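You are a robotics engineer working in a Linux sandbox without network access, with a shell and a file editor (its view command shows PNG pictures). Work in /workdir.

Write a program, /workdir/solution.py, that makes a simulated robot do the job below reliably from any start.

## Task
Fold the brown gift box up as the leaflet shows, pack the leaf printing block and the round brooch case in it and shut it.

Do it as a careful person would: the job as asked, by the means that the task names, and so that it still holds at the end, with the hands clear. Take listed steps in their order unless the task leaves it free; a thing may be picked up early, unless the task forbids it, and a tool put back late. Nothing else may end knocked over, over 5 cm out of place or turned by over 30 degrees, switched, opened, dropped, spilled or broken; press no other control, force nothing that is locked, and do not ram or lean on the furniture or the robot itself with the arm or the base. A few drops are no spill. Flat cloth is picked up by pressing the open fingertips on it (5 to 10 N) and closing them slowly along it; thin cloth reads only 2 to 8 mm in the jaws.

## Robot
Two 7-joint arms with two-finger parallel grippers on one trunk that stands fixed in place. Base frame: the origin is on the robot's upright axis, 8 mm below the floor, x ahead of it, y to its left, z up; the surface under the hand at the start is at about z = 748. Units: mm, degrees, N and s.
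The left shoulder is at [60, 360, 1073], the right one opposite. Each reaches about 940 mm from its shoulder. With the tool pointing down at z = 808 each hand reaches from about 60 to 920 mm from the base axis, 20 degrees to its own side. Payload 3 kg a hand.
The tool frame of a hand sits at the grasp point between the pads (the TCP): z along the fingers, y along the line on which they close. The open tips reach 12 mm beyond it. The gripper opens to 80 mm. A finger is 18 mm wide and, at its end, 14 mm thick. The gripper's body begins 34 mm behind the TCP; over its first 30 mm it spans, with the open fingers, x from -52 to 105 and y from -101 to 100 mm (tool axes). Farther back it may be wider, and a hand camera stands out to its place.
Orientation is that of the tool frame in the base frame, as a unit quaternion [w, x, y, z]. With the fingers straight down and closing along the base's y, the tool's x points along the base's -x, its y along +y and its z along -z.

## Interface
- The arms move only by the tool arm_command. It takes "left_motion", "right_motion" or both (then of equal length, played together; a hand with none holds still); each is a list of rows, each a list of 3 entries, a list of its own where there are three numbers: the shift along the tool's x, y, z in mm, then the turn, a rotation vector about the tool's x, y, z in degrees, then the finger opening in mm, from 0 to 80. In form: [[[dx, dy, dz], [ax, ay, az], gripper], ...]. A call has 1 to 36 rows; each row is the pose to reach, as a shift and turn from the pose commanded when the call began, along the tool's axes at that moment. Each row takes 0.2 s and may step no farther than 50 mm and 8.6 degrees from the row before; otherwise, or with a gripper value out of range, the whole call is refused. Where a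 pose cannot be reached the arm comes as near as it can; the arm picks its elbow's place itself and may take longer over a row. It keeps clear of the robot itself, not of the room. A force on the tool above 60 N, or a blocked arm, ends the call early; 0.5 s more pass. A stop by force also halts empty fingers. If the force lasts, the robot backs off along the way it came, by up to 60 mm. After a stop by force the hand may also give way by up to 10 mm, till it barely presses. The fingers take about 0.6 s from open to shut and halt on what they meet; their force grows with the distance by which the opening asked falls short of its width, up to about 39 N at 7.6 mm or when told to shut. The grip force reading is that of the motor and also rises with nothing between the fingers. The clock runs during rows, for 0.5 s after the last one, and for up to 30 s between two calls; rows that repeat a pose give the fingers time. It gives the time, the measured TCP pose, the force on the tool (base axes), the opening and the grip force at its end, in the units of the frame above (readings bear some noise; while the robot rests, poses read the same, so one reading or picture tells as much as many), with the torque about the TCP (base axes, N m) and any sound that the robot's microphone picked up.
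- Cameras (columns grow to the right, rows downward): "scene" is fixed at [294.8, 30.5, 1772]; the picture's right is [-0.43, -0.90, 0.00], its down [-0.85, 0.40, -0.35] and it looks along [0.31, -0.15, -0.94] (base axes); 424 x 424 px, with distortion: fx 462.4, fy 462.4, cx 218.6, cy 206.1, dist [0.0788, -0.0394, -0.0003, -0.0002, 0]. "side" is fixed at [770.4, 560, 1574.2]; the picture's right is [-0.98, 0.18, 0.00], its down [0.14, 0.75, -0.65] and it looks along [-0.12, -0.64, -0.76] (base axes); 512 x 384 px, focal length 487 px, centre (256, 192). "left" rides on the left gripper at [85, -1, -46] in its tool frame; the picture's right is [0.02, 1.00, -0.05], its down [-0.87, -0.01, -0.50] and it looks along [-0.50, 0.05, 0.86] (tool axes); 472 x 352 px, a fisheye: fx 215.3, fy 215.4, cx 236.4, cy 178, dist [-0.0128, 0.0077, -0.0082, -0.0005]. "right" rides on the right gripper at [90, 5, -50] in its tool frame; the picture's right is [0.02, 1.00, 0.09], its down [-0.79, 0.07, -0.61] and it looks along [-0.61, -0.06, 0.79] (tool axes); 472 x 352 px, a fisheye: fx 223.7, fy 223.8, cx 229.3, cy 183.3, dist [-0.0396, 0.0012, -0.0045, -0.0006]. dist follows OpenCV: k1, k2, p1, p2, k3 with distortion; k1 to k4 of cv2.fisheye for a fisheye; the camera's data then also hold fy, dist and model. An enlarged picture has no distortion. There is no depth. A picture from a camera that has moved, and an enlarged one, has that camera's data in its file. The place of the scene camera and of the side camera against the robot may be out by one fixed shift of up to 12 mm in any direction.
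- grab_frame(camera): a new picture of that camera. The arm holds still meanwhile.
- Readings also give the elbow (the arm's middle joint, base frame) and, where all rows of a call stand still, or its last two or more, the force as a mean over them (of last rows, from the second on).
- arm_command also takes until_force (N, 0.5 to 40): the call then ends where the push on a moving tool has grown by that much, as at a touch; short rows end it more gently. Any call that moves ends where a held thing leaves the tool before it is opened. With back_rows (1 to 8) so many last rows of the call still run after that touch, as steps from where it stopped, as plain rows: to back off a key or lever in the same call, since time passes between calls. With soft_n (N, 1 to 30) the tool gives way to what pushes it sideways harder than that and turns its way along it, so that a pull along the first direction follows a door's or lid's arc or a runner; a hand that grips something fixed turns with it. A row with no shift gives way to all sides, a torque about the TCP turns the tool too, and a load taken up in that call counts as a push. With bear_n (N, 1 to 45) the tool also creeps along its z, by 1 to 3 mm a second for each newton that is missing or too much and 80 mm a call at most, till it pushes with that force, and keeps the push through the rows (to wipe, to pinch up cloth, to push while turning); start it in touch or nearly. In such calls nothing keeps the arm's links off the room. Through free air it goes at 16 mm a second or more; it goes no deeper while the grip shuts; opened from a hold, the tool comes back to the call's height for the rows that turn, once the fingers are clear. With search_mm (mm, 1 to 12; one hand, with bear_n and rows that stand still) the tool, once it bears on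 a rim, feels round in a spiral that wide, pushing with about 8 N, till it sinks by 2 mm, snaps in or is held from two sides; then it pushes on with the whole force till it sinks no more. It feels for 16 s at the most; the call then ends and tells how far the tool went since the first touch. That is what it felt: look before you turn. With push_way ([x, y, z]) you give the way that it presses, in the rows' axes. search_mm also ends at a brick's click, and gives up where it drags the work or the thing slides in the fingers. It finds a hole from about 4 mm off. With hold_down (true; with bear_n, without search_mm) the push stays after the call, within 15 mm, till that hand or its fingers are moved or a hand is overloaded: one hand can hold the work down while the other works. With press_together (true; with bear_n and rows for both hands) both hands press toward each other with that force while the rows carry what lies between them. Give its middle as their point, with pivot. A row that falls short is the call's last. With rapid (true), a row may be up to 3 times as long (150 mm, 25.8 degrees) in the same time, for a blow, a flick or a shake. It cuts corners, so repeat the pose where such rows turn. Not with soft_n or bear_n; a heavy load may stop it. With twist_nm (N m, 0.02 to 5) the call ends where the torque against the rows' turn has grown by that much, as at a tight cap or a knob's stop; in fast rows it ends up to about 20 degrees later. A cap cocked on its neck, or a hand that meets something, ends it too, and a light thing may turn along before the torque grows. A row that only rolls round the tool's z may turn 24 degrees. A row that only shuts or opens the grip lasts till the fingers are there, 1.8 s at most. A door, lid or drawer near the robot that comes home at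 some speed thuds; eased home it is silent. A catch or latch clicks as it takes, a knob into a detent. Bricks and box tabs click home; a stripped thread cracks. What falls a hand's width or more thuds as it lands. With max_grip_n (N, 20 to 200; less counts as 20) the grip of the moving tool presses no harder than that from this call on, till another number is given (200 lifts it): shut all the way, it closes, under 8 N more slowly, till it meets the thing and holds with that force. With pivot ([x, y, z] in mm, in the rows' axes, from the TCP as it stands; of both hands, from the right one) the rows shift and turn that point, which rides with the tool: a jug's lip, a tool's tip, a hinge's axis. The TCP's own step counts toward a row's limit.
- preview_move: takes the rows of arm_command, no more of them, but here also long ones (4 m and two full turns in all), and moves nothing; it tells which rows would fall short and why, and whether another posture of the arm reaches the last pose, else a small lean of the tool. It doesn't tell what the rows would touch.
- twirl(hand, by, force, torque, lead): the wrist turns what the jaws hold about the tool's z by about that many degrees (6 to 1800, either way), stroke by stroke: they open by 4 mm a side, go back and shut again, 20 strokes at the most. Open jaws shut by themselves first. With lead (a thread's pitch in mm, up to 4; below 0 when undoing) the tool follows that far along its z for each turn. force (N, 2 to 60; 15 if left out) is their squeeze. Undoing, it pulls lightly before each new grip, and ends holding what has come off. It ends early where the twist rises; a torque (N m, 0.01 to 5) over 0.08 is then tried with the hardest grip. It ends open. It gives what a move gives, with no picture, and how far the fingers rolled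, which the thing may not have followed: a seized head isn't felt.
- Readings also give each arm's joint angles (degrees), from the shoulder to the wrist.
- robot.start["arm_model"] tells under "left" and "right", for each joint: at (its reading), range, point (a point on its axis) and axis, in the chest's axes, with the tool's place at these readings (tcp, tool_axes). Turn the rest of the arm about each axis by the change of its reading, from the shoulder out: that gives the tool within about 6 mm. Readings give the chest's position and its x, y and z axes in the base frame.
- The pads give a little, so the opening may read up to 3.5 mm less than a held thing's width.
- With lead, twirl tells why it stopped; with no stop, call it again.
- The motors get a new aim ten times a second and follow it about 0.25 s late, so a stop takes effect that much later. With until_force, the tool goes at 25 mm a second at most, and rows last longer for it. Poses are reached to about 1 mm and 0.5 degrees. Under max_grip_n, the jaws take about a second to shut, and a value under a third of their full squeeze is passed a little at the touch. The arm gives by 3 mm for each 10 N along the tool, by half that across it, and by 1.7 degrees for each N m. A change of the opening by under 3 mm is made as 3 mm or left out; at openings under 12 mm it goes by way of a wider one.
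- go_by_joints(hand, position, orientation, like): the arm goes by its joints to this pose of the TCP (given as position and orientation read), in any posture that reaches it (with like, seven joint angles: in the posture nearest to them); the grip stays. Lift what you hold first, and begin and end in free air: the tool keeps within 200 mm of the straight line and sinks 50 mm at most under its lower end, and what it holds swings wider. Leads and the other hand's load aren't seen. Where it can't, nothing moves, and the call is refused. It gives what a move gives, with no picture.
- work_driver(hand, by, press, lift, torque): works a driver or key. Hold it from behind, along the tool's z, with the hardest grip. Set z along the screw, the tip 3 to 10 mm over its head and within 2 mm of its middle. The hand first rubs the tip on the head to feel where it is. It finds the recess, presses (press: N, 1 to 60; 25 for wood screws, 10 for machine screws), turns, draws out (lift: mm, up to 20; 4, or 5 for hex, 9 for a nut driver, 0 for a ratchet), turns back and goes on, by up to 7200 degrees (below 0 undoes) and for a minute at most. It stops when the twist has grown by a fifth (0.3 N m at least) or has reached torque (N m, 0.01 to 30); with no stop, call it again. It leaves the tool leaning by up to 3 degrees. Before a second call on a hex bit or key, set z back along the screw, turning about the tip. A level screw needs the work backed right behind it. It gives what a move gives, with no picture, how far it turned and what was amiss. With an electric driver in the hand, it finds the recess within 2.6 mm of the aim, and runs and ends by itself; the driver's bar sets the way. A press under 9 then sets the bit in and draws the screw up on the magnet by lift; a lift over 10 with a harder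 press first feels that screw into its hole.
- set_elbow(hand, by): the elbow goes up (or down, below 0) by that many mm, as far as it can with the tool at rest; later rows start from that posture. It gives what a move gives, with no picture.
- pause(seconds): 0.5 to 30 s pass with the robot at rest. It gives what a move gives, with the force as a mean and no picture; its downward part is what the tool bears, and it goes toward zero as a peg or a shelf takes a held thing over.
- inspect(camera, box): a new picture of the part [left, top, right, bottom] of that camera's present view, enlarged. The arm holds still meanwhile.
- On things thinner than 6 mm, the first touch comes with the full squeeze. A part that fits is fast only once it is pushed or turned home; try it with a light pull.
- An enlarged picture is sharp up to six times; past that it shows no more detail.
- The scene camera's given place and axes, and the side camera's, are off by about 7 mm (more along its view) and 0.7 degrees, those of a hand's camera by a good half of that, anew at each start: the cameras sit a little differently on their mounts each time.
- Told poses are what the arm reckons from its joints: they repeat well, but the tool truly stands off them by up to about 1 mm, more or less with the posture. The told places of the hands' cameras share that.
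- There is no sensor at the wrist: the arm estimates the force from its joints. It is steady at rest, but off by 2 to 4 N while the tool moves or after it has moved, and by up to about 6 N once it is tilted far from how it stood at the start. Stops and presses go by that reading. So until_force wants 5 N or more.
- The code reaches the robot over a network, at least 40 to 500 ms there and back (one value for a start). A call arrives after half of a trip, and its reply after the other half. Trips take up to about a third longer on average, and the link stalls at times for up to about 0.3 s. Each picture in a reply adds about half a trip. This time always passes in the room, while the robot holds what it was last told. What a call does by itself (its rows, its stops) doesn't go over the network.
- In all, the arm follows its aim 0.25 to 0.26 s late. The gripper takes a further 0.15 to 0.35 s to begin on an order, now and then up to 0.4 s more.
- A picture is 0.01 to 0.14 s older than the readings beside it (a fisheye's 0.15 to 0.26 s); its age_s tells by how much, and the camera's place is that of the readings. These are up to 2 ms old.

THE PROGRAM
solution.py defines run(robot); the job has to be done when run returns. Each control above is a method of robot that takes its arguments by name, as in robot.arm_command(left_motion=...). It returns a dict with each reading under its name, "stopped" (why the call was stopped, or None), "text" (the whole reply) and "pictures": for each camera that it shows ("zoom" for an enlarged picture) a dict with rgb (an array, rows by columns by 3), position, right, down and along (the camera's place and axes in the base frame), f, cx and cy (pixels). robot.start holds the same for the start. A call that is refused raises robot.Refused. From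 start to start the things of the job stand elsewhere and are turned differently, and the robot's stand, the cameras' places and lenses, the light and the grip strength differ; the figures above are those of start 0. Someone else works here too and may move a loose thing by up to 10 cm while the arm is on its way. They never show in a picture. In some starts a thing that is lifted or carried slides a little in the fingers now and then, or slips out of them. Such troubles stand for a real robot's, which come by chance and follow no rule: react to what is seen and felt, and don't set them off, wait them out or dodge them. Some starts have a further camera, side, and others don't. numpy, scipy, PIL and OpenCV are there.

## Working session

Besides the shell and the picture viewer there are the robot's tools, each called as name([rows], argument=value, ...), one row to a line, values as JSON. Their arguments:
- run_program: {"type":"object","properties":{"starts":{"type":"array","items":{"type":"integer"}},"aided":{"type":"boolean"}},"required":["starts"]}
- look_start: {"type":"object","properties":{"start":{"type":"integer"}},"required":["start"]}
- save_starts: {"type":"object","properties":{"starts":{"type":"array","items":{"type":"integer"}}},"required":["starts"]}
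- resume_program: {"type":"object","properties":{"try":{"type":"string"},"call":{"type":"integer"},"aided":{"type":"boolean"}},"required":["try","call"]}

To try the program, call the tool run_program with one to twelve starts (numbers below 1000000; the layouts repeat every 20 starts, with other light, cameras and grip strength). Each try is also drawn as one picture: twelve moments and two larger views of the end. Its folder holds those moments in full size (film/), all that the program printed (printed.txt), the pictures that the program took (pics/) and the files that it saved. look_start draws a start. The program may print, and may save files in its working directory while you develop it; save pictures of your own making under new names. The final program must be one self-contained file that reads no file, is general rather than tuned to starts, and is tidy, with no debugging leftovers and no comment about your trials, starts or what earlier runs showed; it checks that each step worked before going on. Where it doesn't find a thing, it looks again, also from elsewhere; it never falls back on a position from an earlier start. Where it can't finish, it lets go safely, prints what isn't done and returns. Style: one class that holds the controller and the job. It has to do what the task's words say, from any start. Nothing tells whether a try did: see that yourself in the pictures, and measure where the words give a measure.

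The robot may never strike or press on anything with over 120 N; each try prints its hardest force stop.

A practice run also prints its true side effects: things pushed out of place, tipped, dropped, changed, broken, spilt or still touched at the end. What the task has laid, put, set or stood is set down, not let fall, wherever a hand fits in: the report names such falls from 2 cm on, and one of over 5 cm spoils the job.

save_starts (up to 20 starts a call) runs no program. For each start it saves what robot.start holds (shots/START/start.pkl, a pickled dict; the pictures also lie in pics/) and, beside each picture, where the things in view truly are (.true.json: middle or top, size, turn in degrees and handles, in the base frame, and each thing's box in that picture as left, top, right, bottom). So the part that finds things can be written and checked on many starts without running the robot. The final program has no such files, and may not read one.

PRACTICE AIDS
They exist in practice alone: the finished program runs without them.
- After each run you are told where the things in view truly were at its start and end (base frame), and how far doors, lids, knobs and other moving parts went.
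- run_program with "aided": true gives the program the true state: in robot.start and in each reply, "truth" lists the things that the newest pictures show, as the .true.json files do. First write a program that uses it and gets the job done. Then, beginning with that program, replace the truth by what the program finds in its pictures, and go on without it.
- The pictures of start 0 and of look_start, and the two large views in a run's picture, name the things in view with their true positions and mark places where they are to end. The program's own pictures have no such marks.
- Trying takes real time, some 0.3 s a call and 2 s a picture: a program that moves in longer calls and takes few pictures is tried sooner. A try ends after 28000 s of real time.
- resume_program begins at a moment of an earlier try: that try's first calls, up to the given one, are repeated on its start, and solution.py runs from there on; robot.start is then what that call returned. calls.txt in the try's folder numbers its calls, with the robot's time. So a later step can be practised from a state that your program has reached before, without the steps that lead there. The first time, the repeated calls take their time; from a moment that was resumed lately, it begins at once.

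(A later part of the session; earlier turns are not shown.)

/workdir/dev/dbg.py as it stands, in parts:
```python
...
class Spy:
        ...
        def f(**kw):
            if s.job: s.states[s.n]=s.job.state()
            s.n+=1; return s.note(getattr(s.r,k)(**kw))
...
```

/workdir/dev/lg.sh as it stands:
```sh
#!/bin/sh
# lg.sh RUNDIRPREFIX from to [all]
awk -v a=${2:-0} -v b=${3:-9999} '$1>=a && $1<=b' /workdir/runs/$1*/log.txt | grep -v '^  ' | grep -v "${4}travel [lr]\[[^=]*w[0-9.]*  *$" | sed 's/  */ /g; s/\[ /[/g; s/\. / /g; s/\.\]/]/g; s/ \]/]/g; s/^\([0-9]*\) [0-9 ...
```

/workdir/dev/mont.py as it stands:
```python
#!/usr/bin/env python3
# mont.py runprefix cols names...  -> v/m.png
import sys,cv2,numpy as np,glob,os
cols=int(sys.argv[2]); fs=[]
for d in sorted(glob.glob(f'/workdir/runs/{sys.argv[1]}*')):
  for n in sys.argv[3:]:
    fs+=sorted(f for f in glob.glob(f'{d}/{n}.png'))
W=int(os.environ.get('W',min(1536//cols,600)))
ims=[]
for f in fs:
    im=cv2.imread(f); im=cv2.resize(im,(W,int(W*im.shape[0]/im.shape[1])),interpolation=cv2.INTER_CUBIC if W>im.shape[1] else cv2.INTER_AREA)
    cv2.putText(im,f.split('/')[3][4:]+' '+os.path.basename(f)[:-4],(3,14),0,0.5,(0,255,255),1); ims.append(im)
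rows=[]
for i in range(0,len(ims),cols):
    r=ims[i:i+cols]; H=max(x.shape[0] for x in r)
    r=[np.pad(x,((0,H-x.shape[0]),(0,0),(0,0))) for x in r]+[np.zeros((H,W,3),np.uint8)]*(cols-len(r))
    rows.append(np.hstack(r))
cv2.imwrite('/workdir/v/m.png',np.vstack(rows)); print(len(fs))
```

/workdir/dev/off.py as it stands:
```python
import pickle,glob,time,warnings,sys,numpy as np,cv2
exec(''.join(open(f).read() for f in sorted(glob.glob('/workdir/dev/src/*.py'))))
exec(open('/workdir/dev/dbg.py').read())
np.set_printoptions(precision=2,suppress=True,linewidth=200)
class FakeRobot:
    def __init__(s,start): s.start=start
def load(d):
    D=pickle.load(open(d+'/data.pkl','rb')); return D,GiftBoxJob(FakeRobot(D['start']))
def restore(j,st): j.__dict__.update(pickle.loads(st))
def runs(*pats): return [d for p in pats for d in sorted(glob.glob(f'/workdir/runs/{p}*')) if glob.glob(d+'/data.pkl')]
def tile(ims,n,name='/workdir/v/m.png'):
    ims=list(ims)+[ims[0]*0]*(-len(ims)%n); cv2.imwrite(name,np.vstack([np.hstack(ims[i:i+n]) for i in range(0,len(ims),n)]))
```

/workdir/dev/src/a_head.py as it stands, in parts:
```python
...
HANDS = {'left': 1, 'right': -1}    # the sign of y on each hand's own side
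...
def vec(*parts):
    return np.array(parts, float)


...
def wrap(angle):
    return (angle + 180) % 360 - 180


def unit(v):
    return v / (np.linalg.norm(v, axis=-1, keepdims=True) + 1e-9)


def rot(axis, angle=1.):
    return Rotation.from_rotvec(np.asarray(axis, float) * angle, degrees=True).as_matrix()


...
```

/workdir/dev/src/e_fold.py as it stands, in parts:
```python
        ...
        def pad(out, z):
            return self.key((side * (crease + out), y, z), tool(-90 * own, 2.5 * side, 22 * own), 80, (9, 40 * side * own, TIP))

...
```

run_program(starts=[26,33,38,24,31,27], aided=true)

```text
start 26: the program ran to its end; ended at 502 s after 218 calls; force stops 0; side effects: gift box back is still touched; gift box inner is still touched; picture: runs/047_start26/film.png
truly, at the start (base frame, mm): brown gift box middle [711.0, -271.0, 732.0], turned 140.0 degrees; leaf printing block middle [716.0, 124.0, 750.0], turned 177.0 degrees; brown gift box inside top [710.0, -272.0, 733.0], turned 140.0 degrees; round brooch case middle [665.0, 235.0, 751.0], turned -112.0 degrees; goods board middle [694.0, 171.0, 736.0], turned -145.0 degrees; brown gift box right back ear middle [565.0, -287.0, 732.0], turned to 0.0 degrees (shut 90.0, open 0.0); brown gift box right lid wing middle [506.0, -373.0, 732.0], turned to 0.0 degrees (shut 90.0, open 0.0); brown gift box back wall middle [642.0, -352.0, 732.0], turned to -0.0 degrees (shut 90.0, open 0.0); brown gift box lid middle [577.0, -429.0, 732.0], turned to 0.0 degrees (shut 90.0, open 0.0); brown gift box left lid wing middle [645.0, -490.0, 732.0], turned to 0.0 degrees (shut 90.0, open 0.0); brown gift box right side middle [633.0, -206.0, 732.0], turned to -0.0 degrees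 (shut 90.0, open 0.0); brown gift box lid flap middle [515.0, -503.0, 732.0], turned to 0.0 degrees (shut 90.0, open 0.0); brown gift box left back ear middle [720.0, -417.0, 732.0], turned to 0.0 degrees (shut 90.0, open 0.0); brown gift box left side middle [788.0, -336.0, 732.0], turned to -0.0 degrees (shut 90.0, open 0.0); brown gift box right front ear middle [703.0, -124.0, 732.0], turned to -0.0 degrees (shut 90.0, open 0.0); brown gift box front wall middle [779.0, -190.0, 732.0], turned to -0.0 degrees (shut 90.0, open 0.0)
truly, at the end (base frame, mm): brown gift box middle [624.0, -191.0, 732.0], turned -165.0 degrees; leaf printing block middle [716.0, 124.0, 750.0], turned 177.0 degrees; brown gift box inside top [625.0, -192.0, 733.0], turned -165.0 degrees; round brooch case middle [665.0, 235.0, 751.0], turned -112.0 degrees; brown gift box back wall middle [651.0, -294.0, 732.0], turned to -0.0 degrees (shut 90.0, open 0.0); brown gift box inner wall middle [588.0, -51.0, 763.0], turned to 47.0 degrees (shut 90.0, open 0.0); brown gift box wall top middle [591.0, -62.0, 739.0], turned to 15.9 degrees (shut 90.0, open 0.0); brown gift box right back ear middle [596.0, -281.0, 757.0], turned to 84.6 degrees (shut 90.0, open 0.0); brown gift box left back ear middle [694.0, -256.0, 758.0], turned to 84.6 degrees (shut 90.0, open 0.0); brown gift box front wall middle [598.0, -88.0, 735.0], turned to 7.4 degrees (shut 90.0, open 0.0); brown gift box lid middle [676.0, -391.0, 732.0], turned to 0.2 degrees (shut 90.0, open 0.0); brown gift box right front ear middle [558.0, -125.0, 757.0], turned to 84.9 degrees (shut 90.0, open 0.0); brown gift box left front ear middle [652.0, -101.0, 758.0], turned to 85.6 degrees (shut 90.0, open 0.0); brown gift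 box right lid wing middle [589.0, -417.0, 732.0], turned to 0.2 degrees (shut 90.0, open 0.0); brown gift box right side middle [550.0, -210.0, 756.0], turned to 88.4 degrees (shut 90.0, open 0.0); brown gift box left lid wing middle [765.0, -372.0, 732.0], turned to 0.1 degrees (shut 90.0, open 0.0)
truly, parts that move: brown gift box right back ear turns from 90 (shut) to 0 (open) degrees: 0 at the start, -27.8 to 150.4 on the way, 84.6 at the end; brown gift box right lid wing turns from 90 (shut) to 0 (open) degrees: 0 at the start, 0 to 0.2 on the way, 0.2 at the end; brown gift box back wall turns from 90 (shut) to 0 (open) degrees: -0 at the start, -0.4 to 0.3 on the way, -0 at the end; brown gift box lid turns from 90 (shut) to 0 (open) degrees: 0 at the start, 0 to 0.3 on the way, 0.2 at the end; brown gift box left lid wing turns from 90 (shut) to 0 (open) degrees: 0 at the start, 0 to 0.1 on the way, 0.1 at the end; brown gift box right side turns from 90 (shut) to 0 (open) degrees: -0 at the start, -0 to 148 on the way, 88.4 at the end; brown gift box lid flap turns from 90 (shut) to 0 (open) degrees: 0 at the start, 0 to 0.1 on the way, 0.1 at the end; brown gift box left back ear turns from 90 (shut) to 0 (open) degrees: 0 at the start, -17.3 to 150.6 on the way, 84.6 at the end
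EXC 218 RuntimeError('an end of the blank does not come off the table')

start 33: the program ran to its end; ended at 47 s after 22 calls; force stops 0; side effects: none; picture: runs/047_start33/film.png
truly, at the start (base frame, mm): brown gift box middle [371.0, -324.0, 733.0], turned -179.0 degrees; leaf printing block middle [357.0, 49.0, 752.0], turned 138.0 degrees; brown gift box inside top [371.0, -326.0, 734.0], turned -179.0 degrees; round brooch case middle [401.0, 109.0, 752.0], turned 23.0 degrees; goods board middle [370.0, 67.0, 737.0], turned 163.0 degrees; brown gift box left back ear middle [474.0, -428.0, 733.0], turned to 0.0 degrees (shut 90.0, open 0.0); brown gift box back wall middle [374.0, -430.0, 733.0], turned to -0.0 degrees (shut 90.0, open 0.0); brown gift box left lid wing middle [467.0, -533.0, 733.0], turned to 0.0 degrees (shut 90.0, open 0.0); brown gift box lid middle [376.0, -531.0, 733.0], turned to 0.0 degrees (shut 90.0, open 0.0); brown gift box left side middle [472.0, -322.0, 733.0], turned to -0.0 degrees (shut 90.0, open 0.0); brown gift box right back ear middle [273.0, -432.0, 733.0], turned to 0.0 degrees (shut 90.0, open 0.0); brown gift box right lid wing middle [285.0, -536.0, 733.0], turned to 0.0 degrees (shut 90.0, open 0.0); brown gift box lid flap middle [378.0, -628.0, 733.0], turned to 0.0 degrees (shut 90.0, open 0.0); brown gift box inner wall middle [368.0, -162.0, 733.0], turned to 0.0 degrees (shut 90.0, open 0.0); brown gift box right side middle [270.0, -326.0, 733.0], turned to -0.0 degrees (shut 90.0, open 0.0); brown gift box left front ear middle [470.0, -215.0, 733.0], turned to -0.0 degrees (shut 90.0, open 0.0)
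truly, at the end (base frame, mm): brown gift box middle [365.0, -420.0, 733.0], turned -169.0 degrees; leaf printing block middle [357.0, 49.0, 752.0], turned 138.0 degrees; brown gift box inside top [365.0, -422.0, 734.0], turned -169.0 degrees; round brooch case middle [401.0, 109.0, 752.0], turned 23.0 degrees; brown gift box back wall middle [385.0, -525.0, 733.0], turned to -0.0 degrees (shut 90.0, open 0.0); brown gift box right side middle [265.0, -440.0, 733.0], turned to 0.0 degrees (shut 90.0, open 0.0); brown gift box right back ear middle [286.0, -544.0, 733.0], turned to 0.0 degrees (shut 90.0, open 0.0); brown gift box left side middle [464.0, -401.0, 733.0], turned to 0.0 degrees (shut 90.0, open 0.0); brown gift box front wall middle [344.0, -316.0, 733.0], turned to 0.1 degrees (shut 90.0, open 0.0); brown gift box left back ear middle [484.0, -504.0, 733.0], turned to 0.0 degrees (shut 90.0, open 0.0); brown gift box right front ear middle [245.0, -334.0, 733.0], turned to 0.0 degrees (shut 90.0, open 0.0); brown gift box wall top middle [339.0, -289.0, 733.0], turned to -0.1 degrees (shut 90.0, open 0.0); brown gift box lid middle [405.0, -624.0, 733.0], turned to 0.0 degrees (shut 90.0, open 0.0); brown gift box left front ear middle [443.0, -295.0, 733.0], turned to 0.0 degrees (shut 90.0, open 0.0); brown gift box right lid wing middle [316.0, -644.0, 733.0], turned to 0.0 degrees (shut 90.0, open 0.0); brown gift box inner wall middle [333.0, -262.0, 733.0], turned to -0.0 degrees (shut 90.0, open 0.0)
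truly, parts that move: brown gift box left back ear turns from 90 (shut) to 0 (open) degrees: 0 at the start, 0 to 0 on the way, 0 at the end; brown gift box back wall turns from 90 (shut) to 0 (open) degrees: -0 at the start, -0 to -0 on the way, -0 at the end; brown gift box left lid wing turns from 90 (shut) to 0 (open) degrees: 0 at the start, 0 to 0 on the way, 0 at the end; brown gift box lid turns from 90 (shut) to 0 (open) degrees: 0 at the start, 0 to 0 on the way, 0 at the end; brown gift box left side turns from 90 (shut) to 0 (open) degrees: -0 at the start, -0 to -0 on the way, 0 at the end; brown gift box right back ear turns from 90 (shut) to 0 (open) degrees: 0 at the start, 0 to 0 on the way, 0 at the end; brown gift box right lid wing turns from 90 (shut) to 0 (open) degrees: 0 at the start, 0 to 0 on the way, 0 at the end; brown gift box lid flap turns from 90 (shut) to 0 (open) degrees: 0 at the start, 0 to 0 on the way, 0 at the end
EXC 22 RuntimeError('right hand out of reach, approached as far as the arm can: row 11 (row 11: joint 5, 6 at its end (1 is at the shoulder); short by 23.0 mm')

start 38: the program ran to its end; ended at 734 s after 283 calls; force stops 1, the hardest at 61 N; side effects: gift box lid is still touched; picture: runs/047_start38/film.png
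truly, at the start (base frame, mm): brown gift box middle [593.0, -155.0, 733.0], turned -178.0 degrees; leaf printing block middle [713.0, 195.0, 751.0], turned 73.0 degrees; brown gift box inside top [593.0, -157.0, 734.0], turned -178.0 degrees; round brooch case middle [773.0, 166.0, 752.0], turned -158.0 degrees; brown gift box right back ear middle [495.0, -264.0, 733.0], turned to 0.0 degrees (shut 90.0, open 0.0); brown gift box right side middle [491.0, -158.0, 733.0], turned to -0.0 degrees (shut 90.0, open 0.0); brown gift box back wall middle [596.0, -262.0, 733.0], turned to -0.0 degrees (shut 90.0, open 0.0); brown gift box right lid wing middle [508.0, -368.0, 733.0], turned to 0.0 degrees (shut 90.0, open 0.0); brown gift box lid middle [599.0, -363.0, 733.0], turned to 0.0 degrees (shut 90.0, open 0.0); brown gift box right front ear middle [489.0, -51.0, 733.0], turned to -0.0 degrees (shut 90.0, open 0.0); brown gift box left back ear middle [697.0, -258.0, 733.0], turned to 0.0 degrees (shut 90.0, open 0.0); brown gift box front wall middle [590.0, -49.0, 733.0], turned to -0.0 degrees (shut 90.0, open 0.0); brown gift box left side middle [694.0, -153.0, 733.0], turned to -0.0 degrees (shut 90.0, open 0.0); brown gift box left lid wing middle [689.0, -363.0, 733.0], turned to 0.0 degrees (shut 90.0, open 0.0); brown gift box lid flap middle [601.0, -459.0, 733.0], turned to 0.0 degrees (shut 90.0, open 0.0); brown gift box wall top middle [589.0, -21.0, 733.0], turned to -0.0 degrees (shut 90.0, open 0.0)
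truly, at the end (base frame, mm): brown gift box middle [576.0, -27.0, 737.0], turned -176.0 degrees; leaf printing block middle [713.0, 195.0, 751.0], turned 73.0 degrees; brown gift box inside top [576.0, -28.0, 739.0], turned -176.0 degrees; round brooch case middle [773.0, 166.0, 752.0], turned -158.0 degrees; brown gift box right lid wing middle [502.0, -243.0, 739.0], turned to 17.9 degrees (shut 90.0, open 0.0); brown gift box back wall middle [584.0, -132.0, 733.0], turned to 3.3 degrees (shut 90.0, open 0.0); brown gift box lid middle [591.0, -233.0, 733.0], turned to 0.0 degrees (shut 90.0, open 0.0); brown gift box left back ear middle [631.0, -103.0, 757.0], turned to 89.0 degrees (shut 90.0, open 0.0); brown gift box left lid wing middle [662.0, -231.0, 752.0], turned to 93.3 degrees (shut 90.0, open 0.0); brown gift box right back ear middle [533.0, -110.0, 757.0], turned to 89.0 degrees (shut 90.0, open 0.0); brown gift box lid flap middle [598.0, -326.0, 743.0], turned to 30.2 degrees (shut 90.0, open 0.0); brown gift box left side middle [652.0, -22.0, 762.0], turned to 89.6 degrees (shut 90.0, open 0.0); brown gift box right side middle [499.0, -34.0, 762.0], turned to 89.6 degrees (shut 90.0, open 0.0); brown gift box inner wall middle [570.0, 46.0, 766.0], turned to 87.0 degrees (shut 90.0, open 0.0); brown gift box wall top middle [570.0, 49.0, 791.0], turned to 92.1 degrees (shut 90.0, open 0.0); brown gift box left front ear middle [617.0, 54.0, 767.0], turned to 89.6 degrees (shut 90.0, open 0.0)
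truly, parts that move: brown gift box right back ear turns from 90 (shut) to 0 (open) degrees: 0 at the start, -13.3 to 151.8 on the way, 89 at the end; brown gift box right side turns from 90 (shut) to 0 (open) degrees: -0 at the start, -0 to 142.5 on the way, 89.6 at the end; brown gift box back wall turns from 90 (shut) to 0 (open) degrees: -0 at the start, -1.3 to 3.3 on the way, 3.3 at the end; brown gift box right lid wing turns from 90 (shut) to 0 (open) degrees: 0 at the start, 0 to 18 on the way, 17.9 at the end; brown gift box lid turns from 90 (shut) to 0 (open) degrees: 0 at the start, -0.3 to 11.8 on the way, 0 at the end; brown gift box right front ear turns from 90 (shut) to 0 (open) degrees: -0 at the start, -13 to 153 on the way, 89.6 at the end; brown gift box left back ear turns from 90 (shut) to 0 (open) degrees: 0 at the start, -4.8 to 151.2 on the way, 89 at the end; brown gift box front wall turns from 90 (shut) to 0 (open) degrees: -0 at the start, -2 to 91.3 on the way, 89.4 at the end
EXC 283 RuntimeError('stopped in row 11 (left hand): the force on the tool passed its limit at 61 N (the readings are from after the stop); the commanded pose is now the measured one')

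start 24: the program ran to its end; ended at 111 s after 51 calls; force stops 0; side effects: gift box is still touched; picture: runs/047_start24/film.png
truly, at the start (base frame, mm): brown gift box middle [436.0, -230.0, 736.0], turned -172.0 degrees; leaf printing block middle [464.0, 168.0, 755.0], turned -127.0 degrees; brown gift box inside top [436.0, -232.0, 737.0], turned -172.0 degrees; round brooch case middle [418.0, 233.0, 755.0], turned 129.0 degrees; gift box leaflet middle [773.0, -202.0, 867.0], turned -98.0 degrees; brown gift box left side middle [536.0, -216.0, 736.0], turned to -0.0 degrees (shut 90.0, open 0.0); brown gift box left back ear middle [551.0, -320.0, 736.0], turned to 0.0 degrees (shut 90.0, open 0.0); goods board middle [431.0, 209.0, 741.0], turned -151.0 degrees; brown gift box left front ear middle [520.0, -109.0, 736.0], turned to -0.0 degrees (shut 90.0, open 0.0); brown gift box back wall middle [451.0, -336.0, 736.0], turned to -0.0 degrees (shut 90.0, open 0.0); brown gift box left lid wing middle [556.0, -425.0, 736.0], turned to 0.0 degrees (shut 90.0, open 0.0); brown gift box front wall middle [420.0, -125.0, 736.0], turned to -0.0 degrees (shut 90.0, open 0.0); brown gift box wall top middle [416.0, -98.0, 736.0], turned to -0.0 degrees (shut 90.0, open 0.0); brown gift box lid middle [466.0, -435.0, 736.0], turned to 0.0 degrees (shut 90.0, open 0.0); brown gift box right side middle [336.0, -245.0, 736.0], turned to -0.0 degrees (shut 90.0, open 0.0); brown gift box inner wall middle [412.0, -70.0, 736.0], turned to 0.0 degrees (shut 90.0, open 0.0)
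truly, at the end (base frame, mm): brown gift box middle [437.0, -232.0, 736.0], turned -172.0 degrees; leaf printing block middle [464.0, 168.0, 755.0], turned -127.0 degrees; brown gift box inside top [437.0, -234.0, 737.0], turned -172.0 degrees; round brooch case middle [418.0, 233.0, 755.0], turned 129.0 degrees; brown gift box front wall middle [422.0, -127.0, 736.0], turned to 0.0 degrees (shut 90.0, open 0.0); brown gift box right side middle [337.0, -246.0, 736.0], turned to 0.0 degrees (shut 90.0, open 0.0); brown gift box wall top middle [418.0, -99.0, 736.0], turned to -0.0 degrees (shut 90.0, open 0.0); brown gift box right back ear middle [352.0, -351.0, 736.0], turned to 0.0 degrees (shut 90.0, open 0.0); brown gift box inner wall middle [414.0, -72.0, 736.0], turned to -0.0 degrees (shut 90.0, open 0.0); brown gift box left front ear middle [522.0, -111.0, 736.0], turned to 0.0 degrees (shut 90.0, open 0.0); brown gift box right front ear middle [322.0, -140.0, 736.0], turned to 0.0 degrees (shut 90.0, open 0.0); brown gift box left side middle [537.0, -217.0, 736.0], turned to 0.1 degrees (shut 90.0, open 0.0); brown gift box back wall middle [452.0, -337.0, 736.0], turned to 0.0 degrees (shut 90.0, open 0.0); brown gift box left back ear middle [552.0, -322.0, 736.0], turned to 0.0 degrees (shut 90.0, open 0.0); brown gift box right lid wing middle [377.0, -453.0, 736.0], turned to 0.0 degrees (shut 90.0, open 0.0); brown gift box lid middle [467.0, -437.0, 736.0], turned to -0.0 degrees (shut 90.0, open 0.0)
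truly, parts that move: brown gift box left side turns from 90 (shut) to 0 (open) degrees: -0 at the start, -0 to 0.6 on the way, 0.1 at the end; brown gift box left back ear turns from 90 (shut) to 0 (open) degrees: 0 at the start, 0 to 0 on the way, 0 at the end; brown gift box left front ear turns from 90 (shut) to 0 (open) degrees: -0 at the start, -0 to -0 on the way, 0 at the end; brown gift box back wall turns from 90 (shut) to 0 (open) degrees: -0 at the start, -0 to -0 on the way, 0 at the end; brown gift box left lid wing turns from 90 (shut) to 0 (open) degrees: 0 at the start, 0 to 0 on the way, 0 at the end; brown gift box front wall turns from 90 (shut) to 0 (open) degrees: -0 at the start, -0 to -0 on the way, 0 at the end; brown gift box wall top turns from 90 (shut) to 0 (open) degrees: -0 at the start, -0 to -0 on the way, -0 at the end; brown gift box lid turns from 90 (shut) to 0 (open) degrees: 0 at the start, 0 to 0 on the way, -0 at the end
EXC 51 RuntimeError('right hand out of reach, approached as far as the arm can: row 11 (row 11: the arm would meet the other arm; short by 13.0 mm')

start 31: the program ran to its end; ended at 187 s after 93 calls; force stops 1, the hardest at 60 N; side effects: gift box is still touched; picture: runs/047_start31/film.png
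truly, at the start (base frame, mm): brown gift box middle [377.0, -214.0, 747.0], turned -176.0 degrees; leaf printing block middle [413.0, 115.0, 766.0], turned 89.0 degrees; brown gift box inside top [377.0, -216.0, 748.0], turned -176.0 degrees; round brooch case middle [336.0, 96.0, 765.0], turned 123.0 degrees; brown gift box left back ear middle [485.0, -313.0, 747.0], turned to 0.0 degrees (shut 90.0, open 0.0); brown gift box left lid wing middle [482.0, -418.0, 747.0], turned to 0.0 degrees (shut 90.0, open 0.0); brown gift box back wall middle [384.0, -320.0, 747.0], turned to -0.0 degrees (shut 90.0, open 0.0); brown gift box lid middle [391.0, -421.0, 747.0], turned to 0.0 degrees (shut 90.0, open 0.0); brown gift box left side middle [478.0, -207.0, 747.0], turned to -0.0 degrees (shut 90.0, open 0.0); brown gift box lid flap middle [398.0, -517.0, 747.0], turned to 0.0 degrees (shut 90.0, open 0.0); brown gift box right lid wing middle [301.0, -430.0, 747.0], turned to 0.0 degrees (shut 90.0, open 0.0); gift box leaflet middle [820.0, -159.0, 878.0], turned -110.0 degrees; brown gift box right back ear middle [283.0, -326.0, 747.0], turned to 0.0 degrees (shut 90.0, open 0.0); goods board middle [388.0, 121.0, 751.0], turned -88.0 degrees; brown gift box right side middle [276.0, -221.0, 747.0], turned to -0.0 degrees (shut 90.0, open 0.0); brown gift box left front ear middle [470.0, -100.0, 747.0], turned to -0.0 degrees (shut 90.0, open 0.0)
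truly, at the end (base frame, mm): brown gift box middle [448.0, -280.0, 747.0], turned -177.0 degrees; leaf printing block middle [413.0, 115.0, 766.0], turned 89.0 degrees; brown gift box inside top [448.0, -282.0, 748.0], turned -177.0 degrees; round brooch case middle [336.0, 96.0, 765.0], turned 123.0 degrees; brown gift box right side middle [347.0, -285.0, 748.0], turned to 2.3 degrees (shut 90.0, open 0.0); brown gift box front wall middle [444.0, -174.0, 747.0], turned to 0.0 degrees (shut 90.0, open 0.0); brown gift box wall top middle [442.0, -146.0, 747.0], turned to -0.0 degrees (shut 90.0, open 0.0); brown gift box right back ear middle [352.0, -391.0, 748.0], turned to 0.0 degrees (shut 90.0, open 0.0); brown gift box inner wall middle [441.0, -119.0, 747.0], turned to -0.0 degrees (shut 90.0, open 0.0); brown gift box right front ear middle [343.0, -178.0, 748.0], turned to 0.0 degrees (shut 90.0, open 0.0); brown gift box left front ear middle [542.0, -168.0, 757.0], turned to 0.0 degrees (shut 90.0, open 0.0); brown gift box left side middle [547.0, -276.0, 757.0], turned to 24.5 degrees (shut 90.0, open 0.0); brown gift box back wall middle [453.0, -386.0, 747.0], turned to -0.0 degrees (shut 90.0, open 0.0); brown gift box left back ear middle [552.0, -381.0, 757.0], turned to 0.0 degrees (shut 90.0, open 0.0); brown gift box right lid wing middle [367.0, -495.0, 747.0], turned to 0.0 degrees (shut 90.0, open 0.0); brown gift box lid middle [458.0, -487.0, 747.0], turned to 0.0 degrees (shut 90.0, open 0.0)
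truly, parts that move: brown gift box left back ear turns from 90 (shut) to 0 (open) degrees: 0 at the start, 0 to 0 on the way, 0 at the end; brown gift box left lid wing turns from 90 (shut) to 0 (open) degrees: 0 at the start, 0 to 0 on the way, 0 at the end; brown gift box back wall turns from 90 (shut) to 0 (open) degrees: -0 at the start, -0 to -0 on the way, -0 at the end; brown gift box lid turns from 90 (shut) to 0 (open) degrees: 0 at the start, 0 to 0 on the way, 0 at the end; brown gift box left side turns from 90 (shut) to 0 (open) degrees: -0 at the start, -0 to 56 on the way, 24.5 at the end; brown gift box lid flap turns from 90 (shut) to 0 (open) degrees: 0 at the start, 0 to 0 on the way, 0 at the end; brown gift box right lid wing turns from 90 (shut) to 0 (open) degrees: 0 at the start, 0 to 0 on the way, 0 at the end; brown gift box right back ear turns from 90 (shut) to 0 (open) degrees: 0 at the start, 0 to 0 on the way, 0 at the end
EXC 93 RuntimeError('stopped in row 3 (right hand): the force on the tool passed its limit at 60 N (the readings are from after the stop); the commanded pose is now the measured one')

start 27: the program ran to its end; ended at 157 s after 68 calls; force stops 1, the hardest at 60 N; side effects: gift box is still touched; picture: runs/047_start27/film.png
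truly, at the start (base frame, mm): brown gift box middle [420.0, -101.0, 745.0], turned -144.0 degrees; leaf printing block middle [483.0, 124.0, 765.0], turned -161.0 degrees; brown gift box inside top [421.0, -103.0, 747.0], turned -144.0 degrees; round brooch case middle [558.0, 225.0, 764.0], turned 123.0 degrees; goods board middle [528.0, 159.0, 750.0], turned 139.0 degrees; brown gift box left back ear middle [564.0, -128.0, 745.0], turned to 0.0 degrees (shut 90.0, open 0.0); brown gift box left lid wing middle [617.0, -219.0, 745.0], turned to 0.0 degrees (shut 90.0, open 0.0); brown gift box back wall middle [482.0, -188.0, 745.0], turned to -0.0 degrees (shut 90.0, open 0.0); brown gift box lid middle [541.0, -270.0, 745.0], turned to 0.0 degrees (shut 90.0, open 0.0); brown gift box left side middle [502.0, -42.0, 745.0], turned to -0.0 degrees (shut 90.0, open 0.0); brown gift box left front ear middle [440.0, 45.0, 745.0], turned to -0.0 degrees (shut 90.0, open 0.0); brown gift box right back ear middle [400.0, -246.0, 745.0], turned to 0.0 degrees (shut 90.0, open 0.0); brown gift box right lid wing middle [469.0, -325.0, 745.0], turned to 0.0 degrees (shut 90.0, open 0.0); gift box leaflet middle [850.0, -107.0, 876.0], turned -78.0 degrees; brown gift box lid flap middle [597.0, -348.0, 745.0], turned to 0.0 degrees (shut 90.0, open 0.0); brown gift box inner wall middle [326.0, 30.0, 745.0], turned to 0.0 degrees (shut 90.0, open 0.0)
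truly, at the end (base frame, mm): brown gift box middle [418.0, -275.0, 745.0], turned -177.0 degrees; leaf printing block middle [483.0, 124.0, 765.0], turned -161.0 degrees; brown gift box inside top [418.0, -277.0, 747.0], turned -177.0 degrees; round brooch case middle [558.0, 225.0, 764.0], turned 123.0 degrees; brown gift box right side middle [317.0, -281.0, 745.0], turned to 0.0 degrees (shut 90.0, open 0.0); brown gift box front wall middle [412.0, -169.0, 745.0], turned to 0.0 degrees (shut 90.0, open 0.0); brown gift box wall top middle [410.0, -141.0, 745.0], turned to -0.0 degrees (shut 90.0, open 0.0); brown gift box right back ear middle [324.0, -386.0, 745.0], turned to 0.0 degrees (shut 90.0, open 0.0); brown gift box inner wall middle [409.0, -113.0, 745.0], turned to -0.0 degrees (shut 90.0, open 0.0); brown gift box left front ear middle [510.0, -162.0, 756.0], turned to 0.0 degrees (shut 90.0, open 0.0); brown gift box left side middle [517.0, -269.0, 756.0], turned to 25.4 degrees (shut 90.0, open 0.0); brown gift box right front ear middle [311.0, -174.0, 745.0], turned to 0.0 degrees (shut 90.0, open 0.0); brown gift box back wall middle [425.0, -381.0, 745.0], turned to -0.0 degrees (shut 90.0, open 0.0); brown gift box left back ear middle [523.0, -375.0, 756.0], turned to 0.1 degrees (shut 90.0, open 0.0); brown gift box right lid wing middle [340.0, -490.0, 745.0], turned to 0.0 degrees (shut 90.0, open 0.0); brown gift box lid middle [430.0, -482.0, 745.0], turned to -0.0 degrees (shut 90.0, open 0.0)
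truly, parts that move: brown gift box left back ear turns from 90 (shut) to 0 (open) degrees: 0 at the start, 0 to 0.1 on the way, 0.1 at the end; brown gift box left lid wing turns from 90 (shut) to 0 (open) degrees: 0 at the start, 0 to 0 on the way, 0 at the end; brown gift box back wall turns from 90 (shut) to 0 (open) degrees: -0 at the start, -0 to -0 on the way, -0 at the end; brown gift box lid turns from 90 (shut) to 0 (open) degrees: 0 at the start, 0 to 0 on the way, -0 at the end; brown gift box left side turns from 90 (shut) to 0 (open) degrees: -0 at the start, -0 to 57.2 on the way, 25.4 at the end; brown gift box left front ear turns from 90 (shut) to 0 (open) degrees: -0 at the start, -0 to -0 on the way, 0 at the end; brown gift box right back ear turns from 90 (shut) to 0 (open) degrees: 0 at the start, 0 to 0 on the way, 0 at the end; brown gift box right lid wing turns from 90 (shut) to 0 (open) degrees: 0 at the start, 0 to 0 on the way, 0 at the end
EXC 68 RuntimeError('stopped in row 4 (right hand): the force on the tool passed its limit at 60 N (the readings are from after the stop); the commanded pose is now the measured one')
```

```bash
cd /workdir; export C=140; echo 26; dev/lg.sh 047_start26 195 220; echo 33; dev/lg.sh 047_start33 12 30; echo 38; dev/lg.sh 047_start38 272 290; echo 24; dev/lg.sh 047_start24 42 60; echo 31; dev/lg.sh 047_start31 76 95; echo 27; dev/lg.sh 047_start27 60 70
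```

```text
26
198 hold r[0.3 -106 5.1] F[-12 3 21] w79.6 
199 hold r[0.3 -106.1 5] F[-17 5 32] w79.6 
203 FIT [621 -192 15] 1.00 err[-1 -2 -0.4 -0.1]
205 lift_edge l[0 198.7 0.5] F[-3 12 3] w0 
205 LAG 3.6 
206 lift_edge l[1 172.8 39.9] F[1 6 3] w0 wt=16 iw=47 err[-2 -1.7 -0.4 0.1]
206 LAG 1 
207 travel l[0.3 206.8 4.3] F[0 0 0] w0 wt=5 iw=21
208 lift_edge l[0.4 197.8 0.2] F[-4 11 6] w0 
208 LAG 2.8 
209 lift_edge l[0.3 170.8 38] F[1 5 -0] w0 fw=8 wt=14 iw=43
209 LAG 0.4 
210 travel l[0.8 207 4.3] F[1 2 1] w0 fw=-1 wt=5 iw=21
211 lift_edge l[0.4 197.8 0.5] F[-1 11 6] w0 
211 LAG 2.8 
212 lift_edge l[0.4 170.1 36.8] F[-1 4 -0] w0 fw=7 wt=15 iw=44
212 LAG -0.1 
213 travel l[-0.3 206.7 4.6] F[0 1 -1] w0 fw=-1 wt=5 iw=21
214 lift_edge l[0.9 197.4 0.5] F[-2 10 7] w0 
214 LAG 2.4 
215 lift_edge l[0.2 169.3 35.9] F[-1 5 0] w0 fw=8 wt=16 iw=46
215 LAG 0 
216 travel l[0.1 207.3 4.8] F[0 2 -0] w0 fw=-1 wt=5 iw=21
217 lift_edge l[0.2 197.4 0.4] F[0 9 5] w0 
217 LAG 2.4 
218 lift_edge l[-0.3 169 35.7] F[0 4 -1] w0 fw=7 wt=16 iw=47 err[-3.3 -1.1 -0.4 0.3]
218 LAG 0.7 
218 Traceback (most recent call last):
33
12 touch r[-0.1 0.1 9.8] F[0 2 1] w79.9 
13 feel_table r[-0.1 0.1 2.7] F[-4 3 15] w79.9 err[0.2 -1 0.1 -0.1]
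13 STEP push_blank() 
15 centre_elbow r[-4.4 -157.6 278.2] F[-1 3 -3] w79.9 
17 FIT [372 -325 1] 0.63 err[1 -0.7 -0.3 -0.1]
19 push_blank r[-0.4 207 0.7] F[0 2 1] w70 
20 push_blank r[-61.5 95.3 1.3] F[1 2 -1] w70 err[7.3 95.1 -0.3 -10]
21 push_blank r[-62.3 99.3 4.9] F[0 2 -2] w70 
22 travel r[-3.2 -30.2 141.4] F[0 2 -0] w79.9 right OOR: row 11 (row 11: joint 5, 6 at its end (1 is at the shoulder); short by 23 mm and 0 
22 Traceback (most recent call last):
38
274 FIT [573 -28 5] 0.99 23 20 err[-1 -0.6 0.6 0.6]
275 travel r[82.8 -236.1 9.1] F[0 0 1] w75.9 hardest press of base, trunk or arm so far: 42 N 
276 overfold r[5.9 -236.9 17.9] F[4 0 3] w76.2 hardest press of base, trunk or arm so far: 42 N Lw=155
277 wait r[5.6 -237 17.5] F[3 0 3] w76.2 hardest press of base, trunk or arm so far: 42 N Lw=156
278 overfold r[46 -236.6 33.9] F[-1 0 1] w75.9 hardest press of base, trunk or arm so far: 42 N Lw=93
279 travel r[4.1 -303.6 229.4] F[0 1 -1] w79.8 hardest press of base, trunk or arm so far: 42 N 
282 FIT [573 -29 5] 0.99 91 20 err[-1.6 -0.6 0.6 0.4]
283 travel r[-82.5 -239.5 16] F[1 1 -0] w75.9 WEAK2 the left forearm leant on something, up to 39 N | hardest press of base, trunk or arm so
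283 Traceback (most recent call last):
24
42 hold l[0.8 52.4 6.8] F[-7 8 31] w79.9 
46 FIT [437 -233 8] 1.00 err[0.2 -0.7 0.1 -0.8]
48 lift_edge r[84.3 -2.1 5.8] F[8 0 -1] w79.9 
48 LAG 3 
49 lift_edge r[57.5 -1.9 41.9] F[0 -1 -1] w79.9 err[2 0.6 0.1 -0.2]
49 LAG 0.5 
50 lift_wall r[86.8 -1.2 48.2] F[-1 -1 -1] w79.9 
51 travel r[-92.9 -13.2 39] F[-1 0 0] w79.9 right OOR: row 11 (row 11: the arm would meet the other arm; short by 13 mm and 0 degrees) | the
51 Traceback (most recent call last):
31
76 lift_edge r[-85.4 -2 5.2] F[-11 -2 11] w80.1 err[0.3 1.7 -0.2 0.5]
76 LAG 4.1 
77 lift_edge r[-58.6 -1.2 42.5] F[-1 0 2] w80.1 err[-3.3 1.4 -0.2 -0.2]
77 LAG 0.2 
78 lift_wall r[-86.8 -1 47.9] F[0 0 2] w80.1 
82 FIT [444 -281 1] 1.00 23 1 err[0.6 0.7 -0.2 0.1]
84 lift_edge r[-85.7 -1.4 5.3] F[-12 1 12] w80.1 WEAK25 
84 LAG 4.4 
85 lift_edge r[-58.2 -1.7 41.4] F[-2 1 2] w80.1 WEAK22 Rs=2 err[-3 -0.1 -0.2 -1.3]
85 LAG -0.4 
86 lift_wall r[-86.8 -1.4 48.2] F[0 1 2] w80.1 WEAK22 
87 travel r[-6.2 -132.8 227.6] F[-1 1 1] w80.1 WEAK22 
90 FIT [448 -280 2] 1.00 23 4 err[0.7 0.7 -0.3 0.1]
91 travel r[-93.5 -1.5 10.2] F[1 1 2] w80.1 WEAK22 
92 lift_edge r[-85.7 -1.9 5.8] F[-13 0 12] w80.1 WEAK22 
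92 LAG 4.4 
93 lift_edge r[-84.2 -2.7 5.6] F[-1 1 2] w80.1 WEAK2 stops so far: 1, the hardest at 60 N | row 3 (right hand): the force on the tool passed
93 Traceback (most recent call last):
27
62 FIT [419 -275 4] 1.00 err[0.2 -0.7 -0.9 0.5]
64 lift_edge r[85 -1.9 5.7] F[13 0 -1] w80.1 
64 LAG 3.7 
65 lift_edge r[62.3 -2.7 46.1] F[12 0 6] w80.1 Ls=57
65 LAG 5.6 
66 lift_wall r[86.5 -1.2 48] F[1 -1 -0] w80.1 Ls=25
68 lift_edge r[-94 -2 4.9] F[1 1 0] w80.1 WEAK3 stops so far: 1, the hardest at 60 N | row 4 (right hand): the force on the tool passed its 
68 Traceback (most recent call last):
```

```bash
cd /workdir && grep -n "leant" runs/047_*/log.txt | cut -c1-260; W=500 python3 dev/mont.py 047_start[23][718] 3 'film/11*'; ls runs/047_start27/ runs/047_start27/film
```

```text
runs/047_start38/log.txt:218:248 644s fold_wings/lift_walls/lift_wall/lift_edge/travel r[ -75.5 -221.9   12.8] F[-0.  0.  1.] w79.8 the right forearm leant on something, up to 43 N | hardest press of base, trunk or arm so far: 40 N 
runs/047_start38/log.txt:219:249 646s fold_wings/lift_walls/lift_wall/lift_edge r[ -69.9 -221.5    6.4] F[-16.  -7.   1.] w80.1 the right forearm leant on something, up to 44 N | hardest press of base, trunk or arm so far: 42 N err[-0.2 -1.8  0.6 -0.5]
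runs/047_start38/log.txt:221:250 651s fold_wings/lift_walls/lift_wall/lift_edge r[ -47.4 -216.7   32. ] F[1. 1. 0.] w79.8 the right forearm leant on something, up to 24 N | hardest press of base, trunk or arm so far: 42 N Rw=1 err[-2.3 -2.4  0.6 -0.7]
runs/047_start38/log.txt:226:256 663s fold_wings/lift_walls/lift_wall/lift_edge/travel r[ -76.9 -220.7   11.8] F[-0.  1.  1.] w79.8 the right forearm leant on something, up to 30 N | hardest press of base, trunk or arm so far: 42 N 
runs/047_start38/log.txt:227:257 666s fold_wings/lift_walls/lift_wall/lift_edge r[ -71.5 -221.7    5.9] F[-22.  -8.   2.] w80.1 the right forearm leant on something, up to 41 N | hardest press of base, trunk or arm so far: 42 N err[ 2.3 -1.6  0.6 -0.7]
runs/047_start38/log.txt:229:258 671s fold_wings/lift_walls/lift_wall/lift_edge r[ -48.5 -217.2   32.8] F[ 0.  0. -1.] w79.8 the right forearm leant on something, up to 31 N | hardest press of base, trunk or arm so far: 42 N Rw=18 tilt3
runs/047_start38/log.txt:248:283 734s fold_wings/set_walls/fold_wall/overfold/travel r[ -82.5 -239.5   16. ] F[ 1.  1. -0.] w75.9 WEAK2 the left forearm leant on something, up to 39 N | hardest press of base, trunk or arm so far: 42 N | stops so far: 1, the ha
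3
runs/047_start27/:
calls.txt
data.pkl
film
film.png
log.txt
pics
printed.txt
solution.py

runs/047_start27/film:
00_0s.png
01_11s.png
02_26s.png
03_40s.png
04_54s.png
05_70s.png
06_84s.png
07_95s.png
08_112s.png
09_127s.png
10_146s.png
11_157s.png
```

View /workdir/v/m.png

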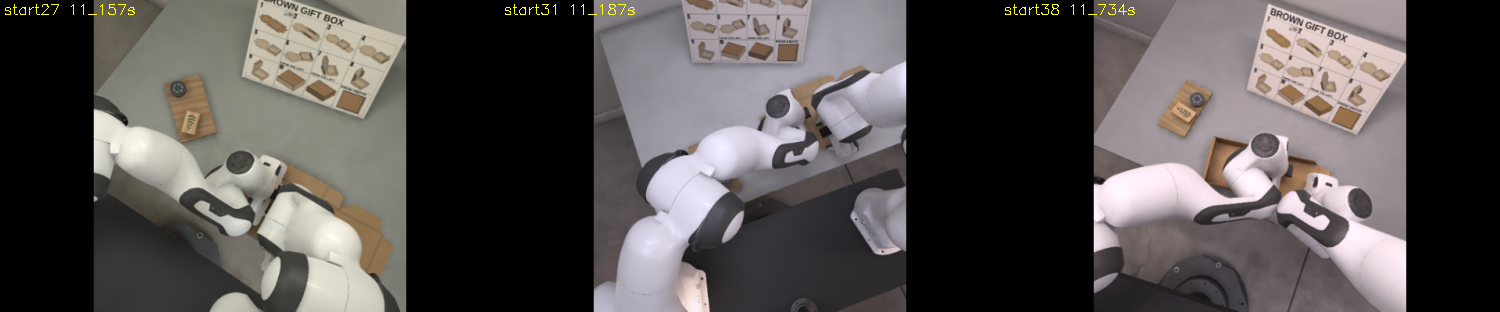

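```bash
cd /workdir; python3 - <<'E'
import pickle
st=pickle.load(open('/workdir/shots/0/start.pkl','rb'))
m=st['arm_model']
for h in m:
    print(h, m[h] if not isinstance(m[h],dict) else '')
    if isinstance(m[h],dict):
        for k,v in m[h].items(): print('  ',k,v)
print([k for k in st if 'chest' in k])
E
```

```text
left 
   at [0.94, -7.67, 3.59, 130.38, 0.58, 57.25, 4.18]
   range [[-164.0, 164.0], [-99.0, 99.0], [-164.0, 164.0], [6.0, 174.0], [-164.0, 164.0], [-33.0, 179.0], [-209.0, 119.0]]
   point [[60.0, 360.0, 0.0], [60.0, 360.0, 0.0], [17.8, 360.7, 313.2], [99.3, 354.2, 324.2], [465.9, 326.5, 186.0], [465.9, 326.5, 186.0], [553.8, 320.1, 79.0]]
   axis [[0.0, 0.0, -1.0], [0.0164, 0.9999, 0.0], [0.1335, -0.0022, -0.9911], [0.0784, 0.9969, 0.0084], [-0.839, 0.0615, 0.5406], [0.073, 0.9973, -0.0002], [-0.0005, 0.0002, 1.0]]
   slides [False, False, False, False, False, False, False]
   tcp [553.8, 320.0, -21.0]
   tool_axes [[-1.0, 0.0001, -0.0005], [0.0001, 1.0, -0.0002], [0.0005, -0.0002, -1.0]]
right 
   at [4.49, 7.71, 0.13, 120.61, 0.01, 51.66, 4.57]
   range [[-164.0, 164.0], [-99.0, 99.0], [-164.0, 164.0], [6.0, 174.0], [-164.0, 164.0], [-33.0, 179.0], [-209.0, 119.0]]
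   point [[60.0, -360.0, 0.0], [60.0, -360.0, 0.0], [102.3, -356.7, 313.1], [183.8, -350.1, 302.1], [535.0, -321.7, 128.7], [535.0, -321.7, 128.7], [622.8, -314.6, 21.7]]
   axis [[0.0, 0.0, 1.0], [-0.0783, 0.9969, 0.0], [0.1337, 0.0105, 0.991], [-0.0804, 0.9968, 0.0003], [0.782, 0.0633, -0.6201], [-0.0803, 0.9968, 0.0004], [0.0003, 0.0005, -1.0]]
   slides [False, False, False, False, False, False, False]
   tcp [622.8, -314.5, -78.3]
   tool_axes [[-1.0, -0.0007, -0.0003], [-0.0007, 1.0, 0.0005], [0.0003, 0.0005, -1.0]]
['chest position', 'chest axes']
```

```bash
cd /workdir && cat > dev/kin.py <<'E'
exec(open('/workdir/dev/off.py').read())
def arm(hand,pos,turn,swivel):
    own=HANDS[hand]; S=vec(60,360*own,1073); zt=turn[:,2]; O=pos-207.4*zt; f=unit(O-S)
    for _ in range(25):
        u=unit(f-(f@zt)*zt); W=O-88*u; d=np.linalg.norm(W-S); a=(W-S)/d
        up=rot(a,-own*swivel)@unit(Z-a*a[2]); t=(326.6**2-392.8**2+d*d)/(2*d); E=S+t*a+np.sqrt(max(326.6**2-t*t,0))*up
        n4=np.cross(up,a); f=unit(.5*f+.5*rot(n4,12.13)@unit(W-E))
    n=unit(np.cross(u,zt))*-own
    j5=np.degrees(np.arctan2(np.cross(n4,n*-own)@f,n4@n*-own)); j6=180-np.degrees(np.arccos(f@zt))-35
    j7=wrap(np.degrees(np.arctan2(np.cross(u,-turn[:,0])@zt,-u@turn[:,0]))*-own+45)
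    B=[(W+n*80,52),(W+n*20,55),(W+n*95-f*55,38),(W+n*85-f*110,36),(W+n*50-f*170,52),(W-f*230,58),(W-f*320,60),(E,75),
       (O-zt*35,48),(O+zt*10,50),(O+zt*70,45)]
    B+=[(pos+turn@vec(*p),r) for *p,r in [(0,y,-60,27) for y in (-75,-37,0,37,75)]+[(-35,0,-80,20),(87,0,-58,22),(0,45,-15,12),(0,-45,-15,12)]]
    return np.array([b[0] for b in B]),np.array([b[1] for b in B]),dict(d=d,j5=j5,j6=j6,j7=j7,E=E)
def gap(L,R,arms=False):
    D=np.linalg.norm(L[0][:,None]-R[0][None],axis=2)-L[1][:,None]-R[1][None]
    if arms: D[11:,11:]=999
    return round(D.min()),tuple(int(i) for i in np.unravel_index(D.argmin(),D.shape))
if __name__=='__main__':
    ims=[]
    for d in runs('047_start27','047_start31','047_start38','047_start24'):
        D,j=load(d); restore(j,D['states'][max(D['states'])]); A=[arm(h,*j.aim[h][:2],0) for h in HANDS]; print(d[-2:],gap(*A,True),[(round(a[2]['j5']),round(a[2]['j6']),round(a[2]['j7'])) for a in A])
        c=D['start']['pictures']['scene']; im=cv2.resize(cv2.imread(sorted(glob.glob(d+'/film/*'))[-1]),None,fx=2,fy=2)
        for P,r,_ in A:
            w=(P-c['position'])@np.array([c['right'],c['down'],c['along']]).T
            for k,(q,rr) in enumerate(zip(w,r)):
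                uv=(2*(q[:2]/q[2]*c['f']+(c['cx'],c['cy']))).astype(int); cv2.circle(im,tuple(map(int,uv)),int(2*rr/q[2]*c['f']),(0,0,255) if k<5 else (0,255,0),1)
                if k==0: o=uv
        im=np.pad(im,((300,300),(300,300),(0,0))); ims.append(im[o[1]+100:o[1]+500,o[0]+70:o[0]+470])
    tile(ims,4)
E
python3 dev/kin.py
```

```text
27 (-5, (0, 1)) [(-46, 132, -24), (99, 124, -131)]
31 (-7, (0, 1)) [(-43, 128, -25), (90, 124, -122)]
38 (-13, (0, 0)) [(-14, 110, -6), (53, 123, -90)]
24 (3, (0, 1)) [(-57, 135, -34), (87, 124, -118)]
```

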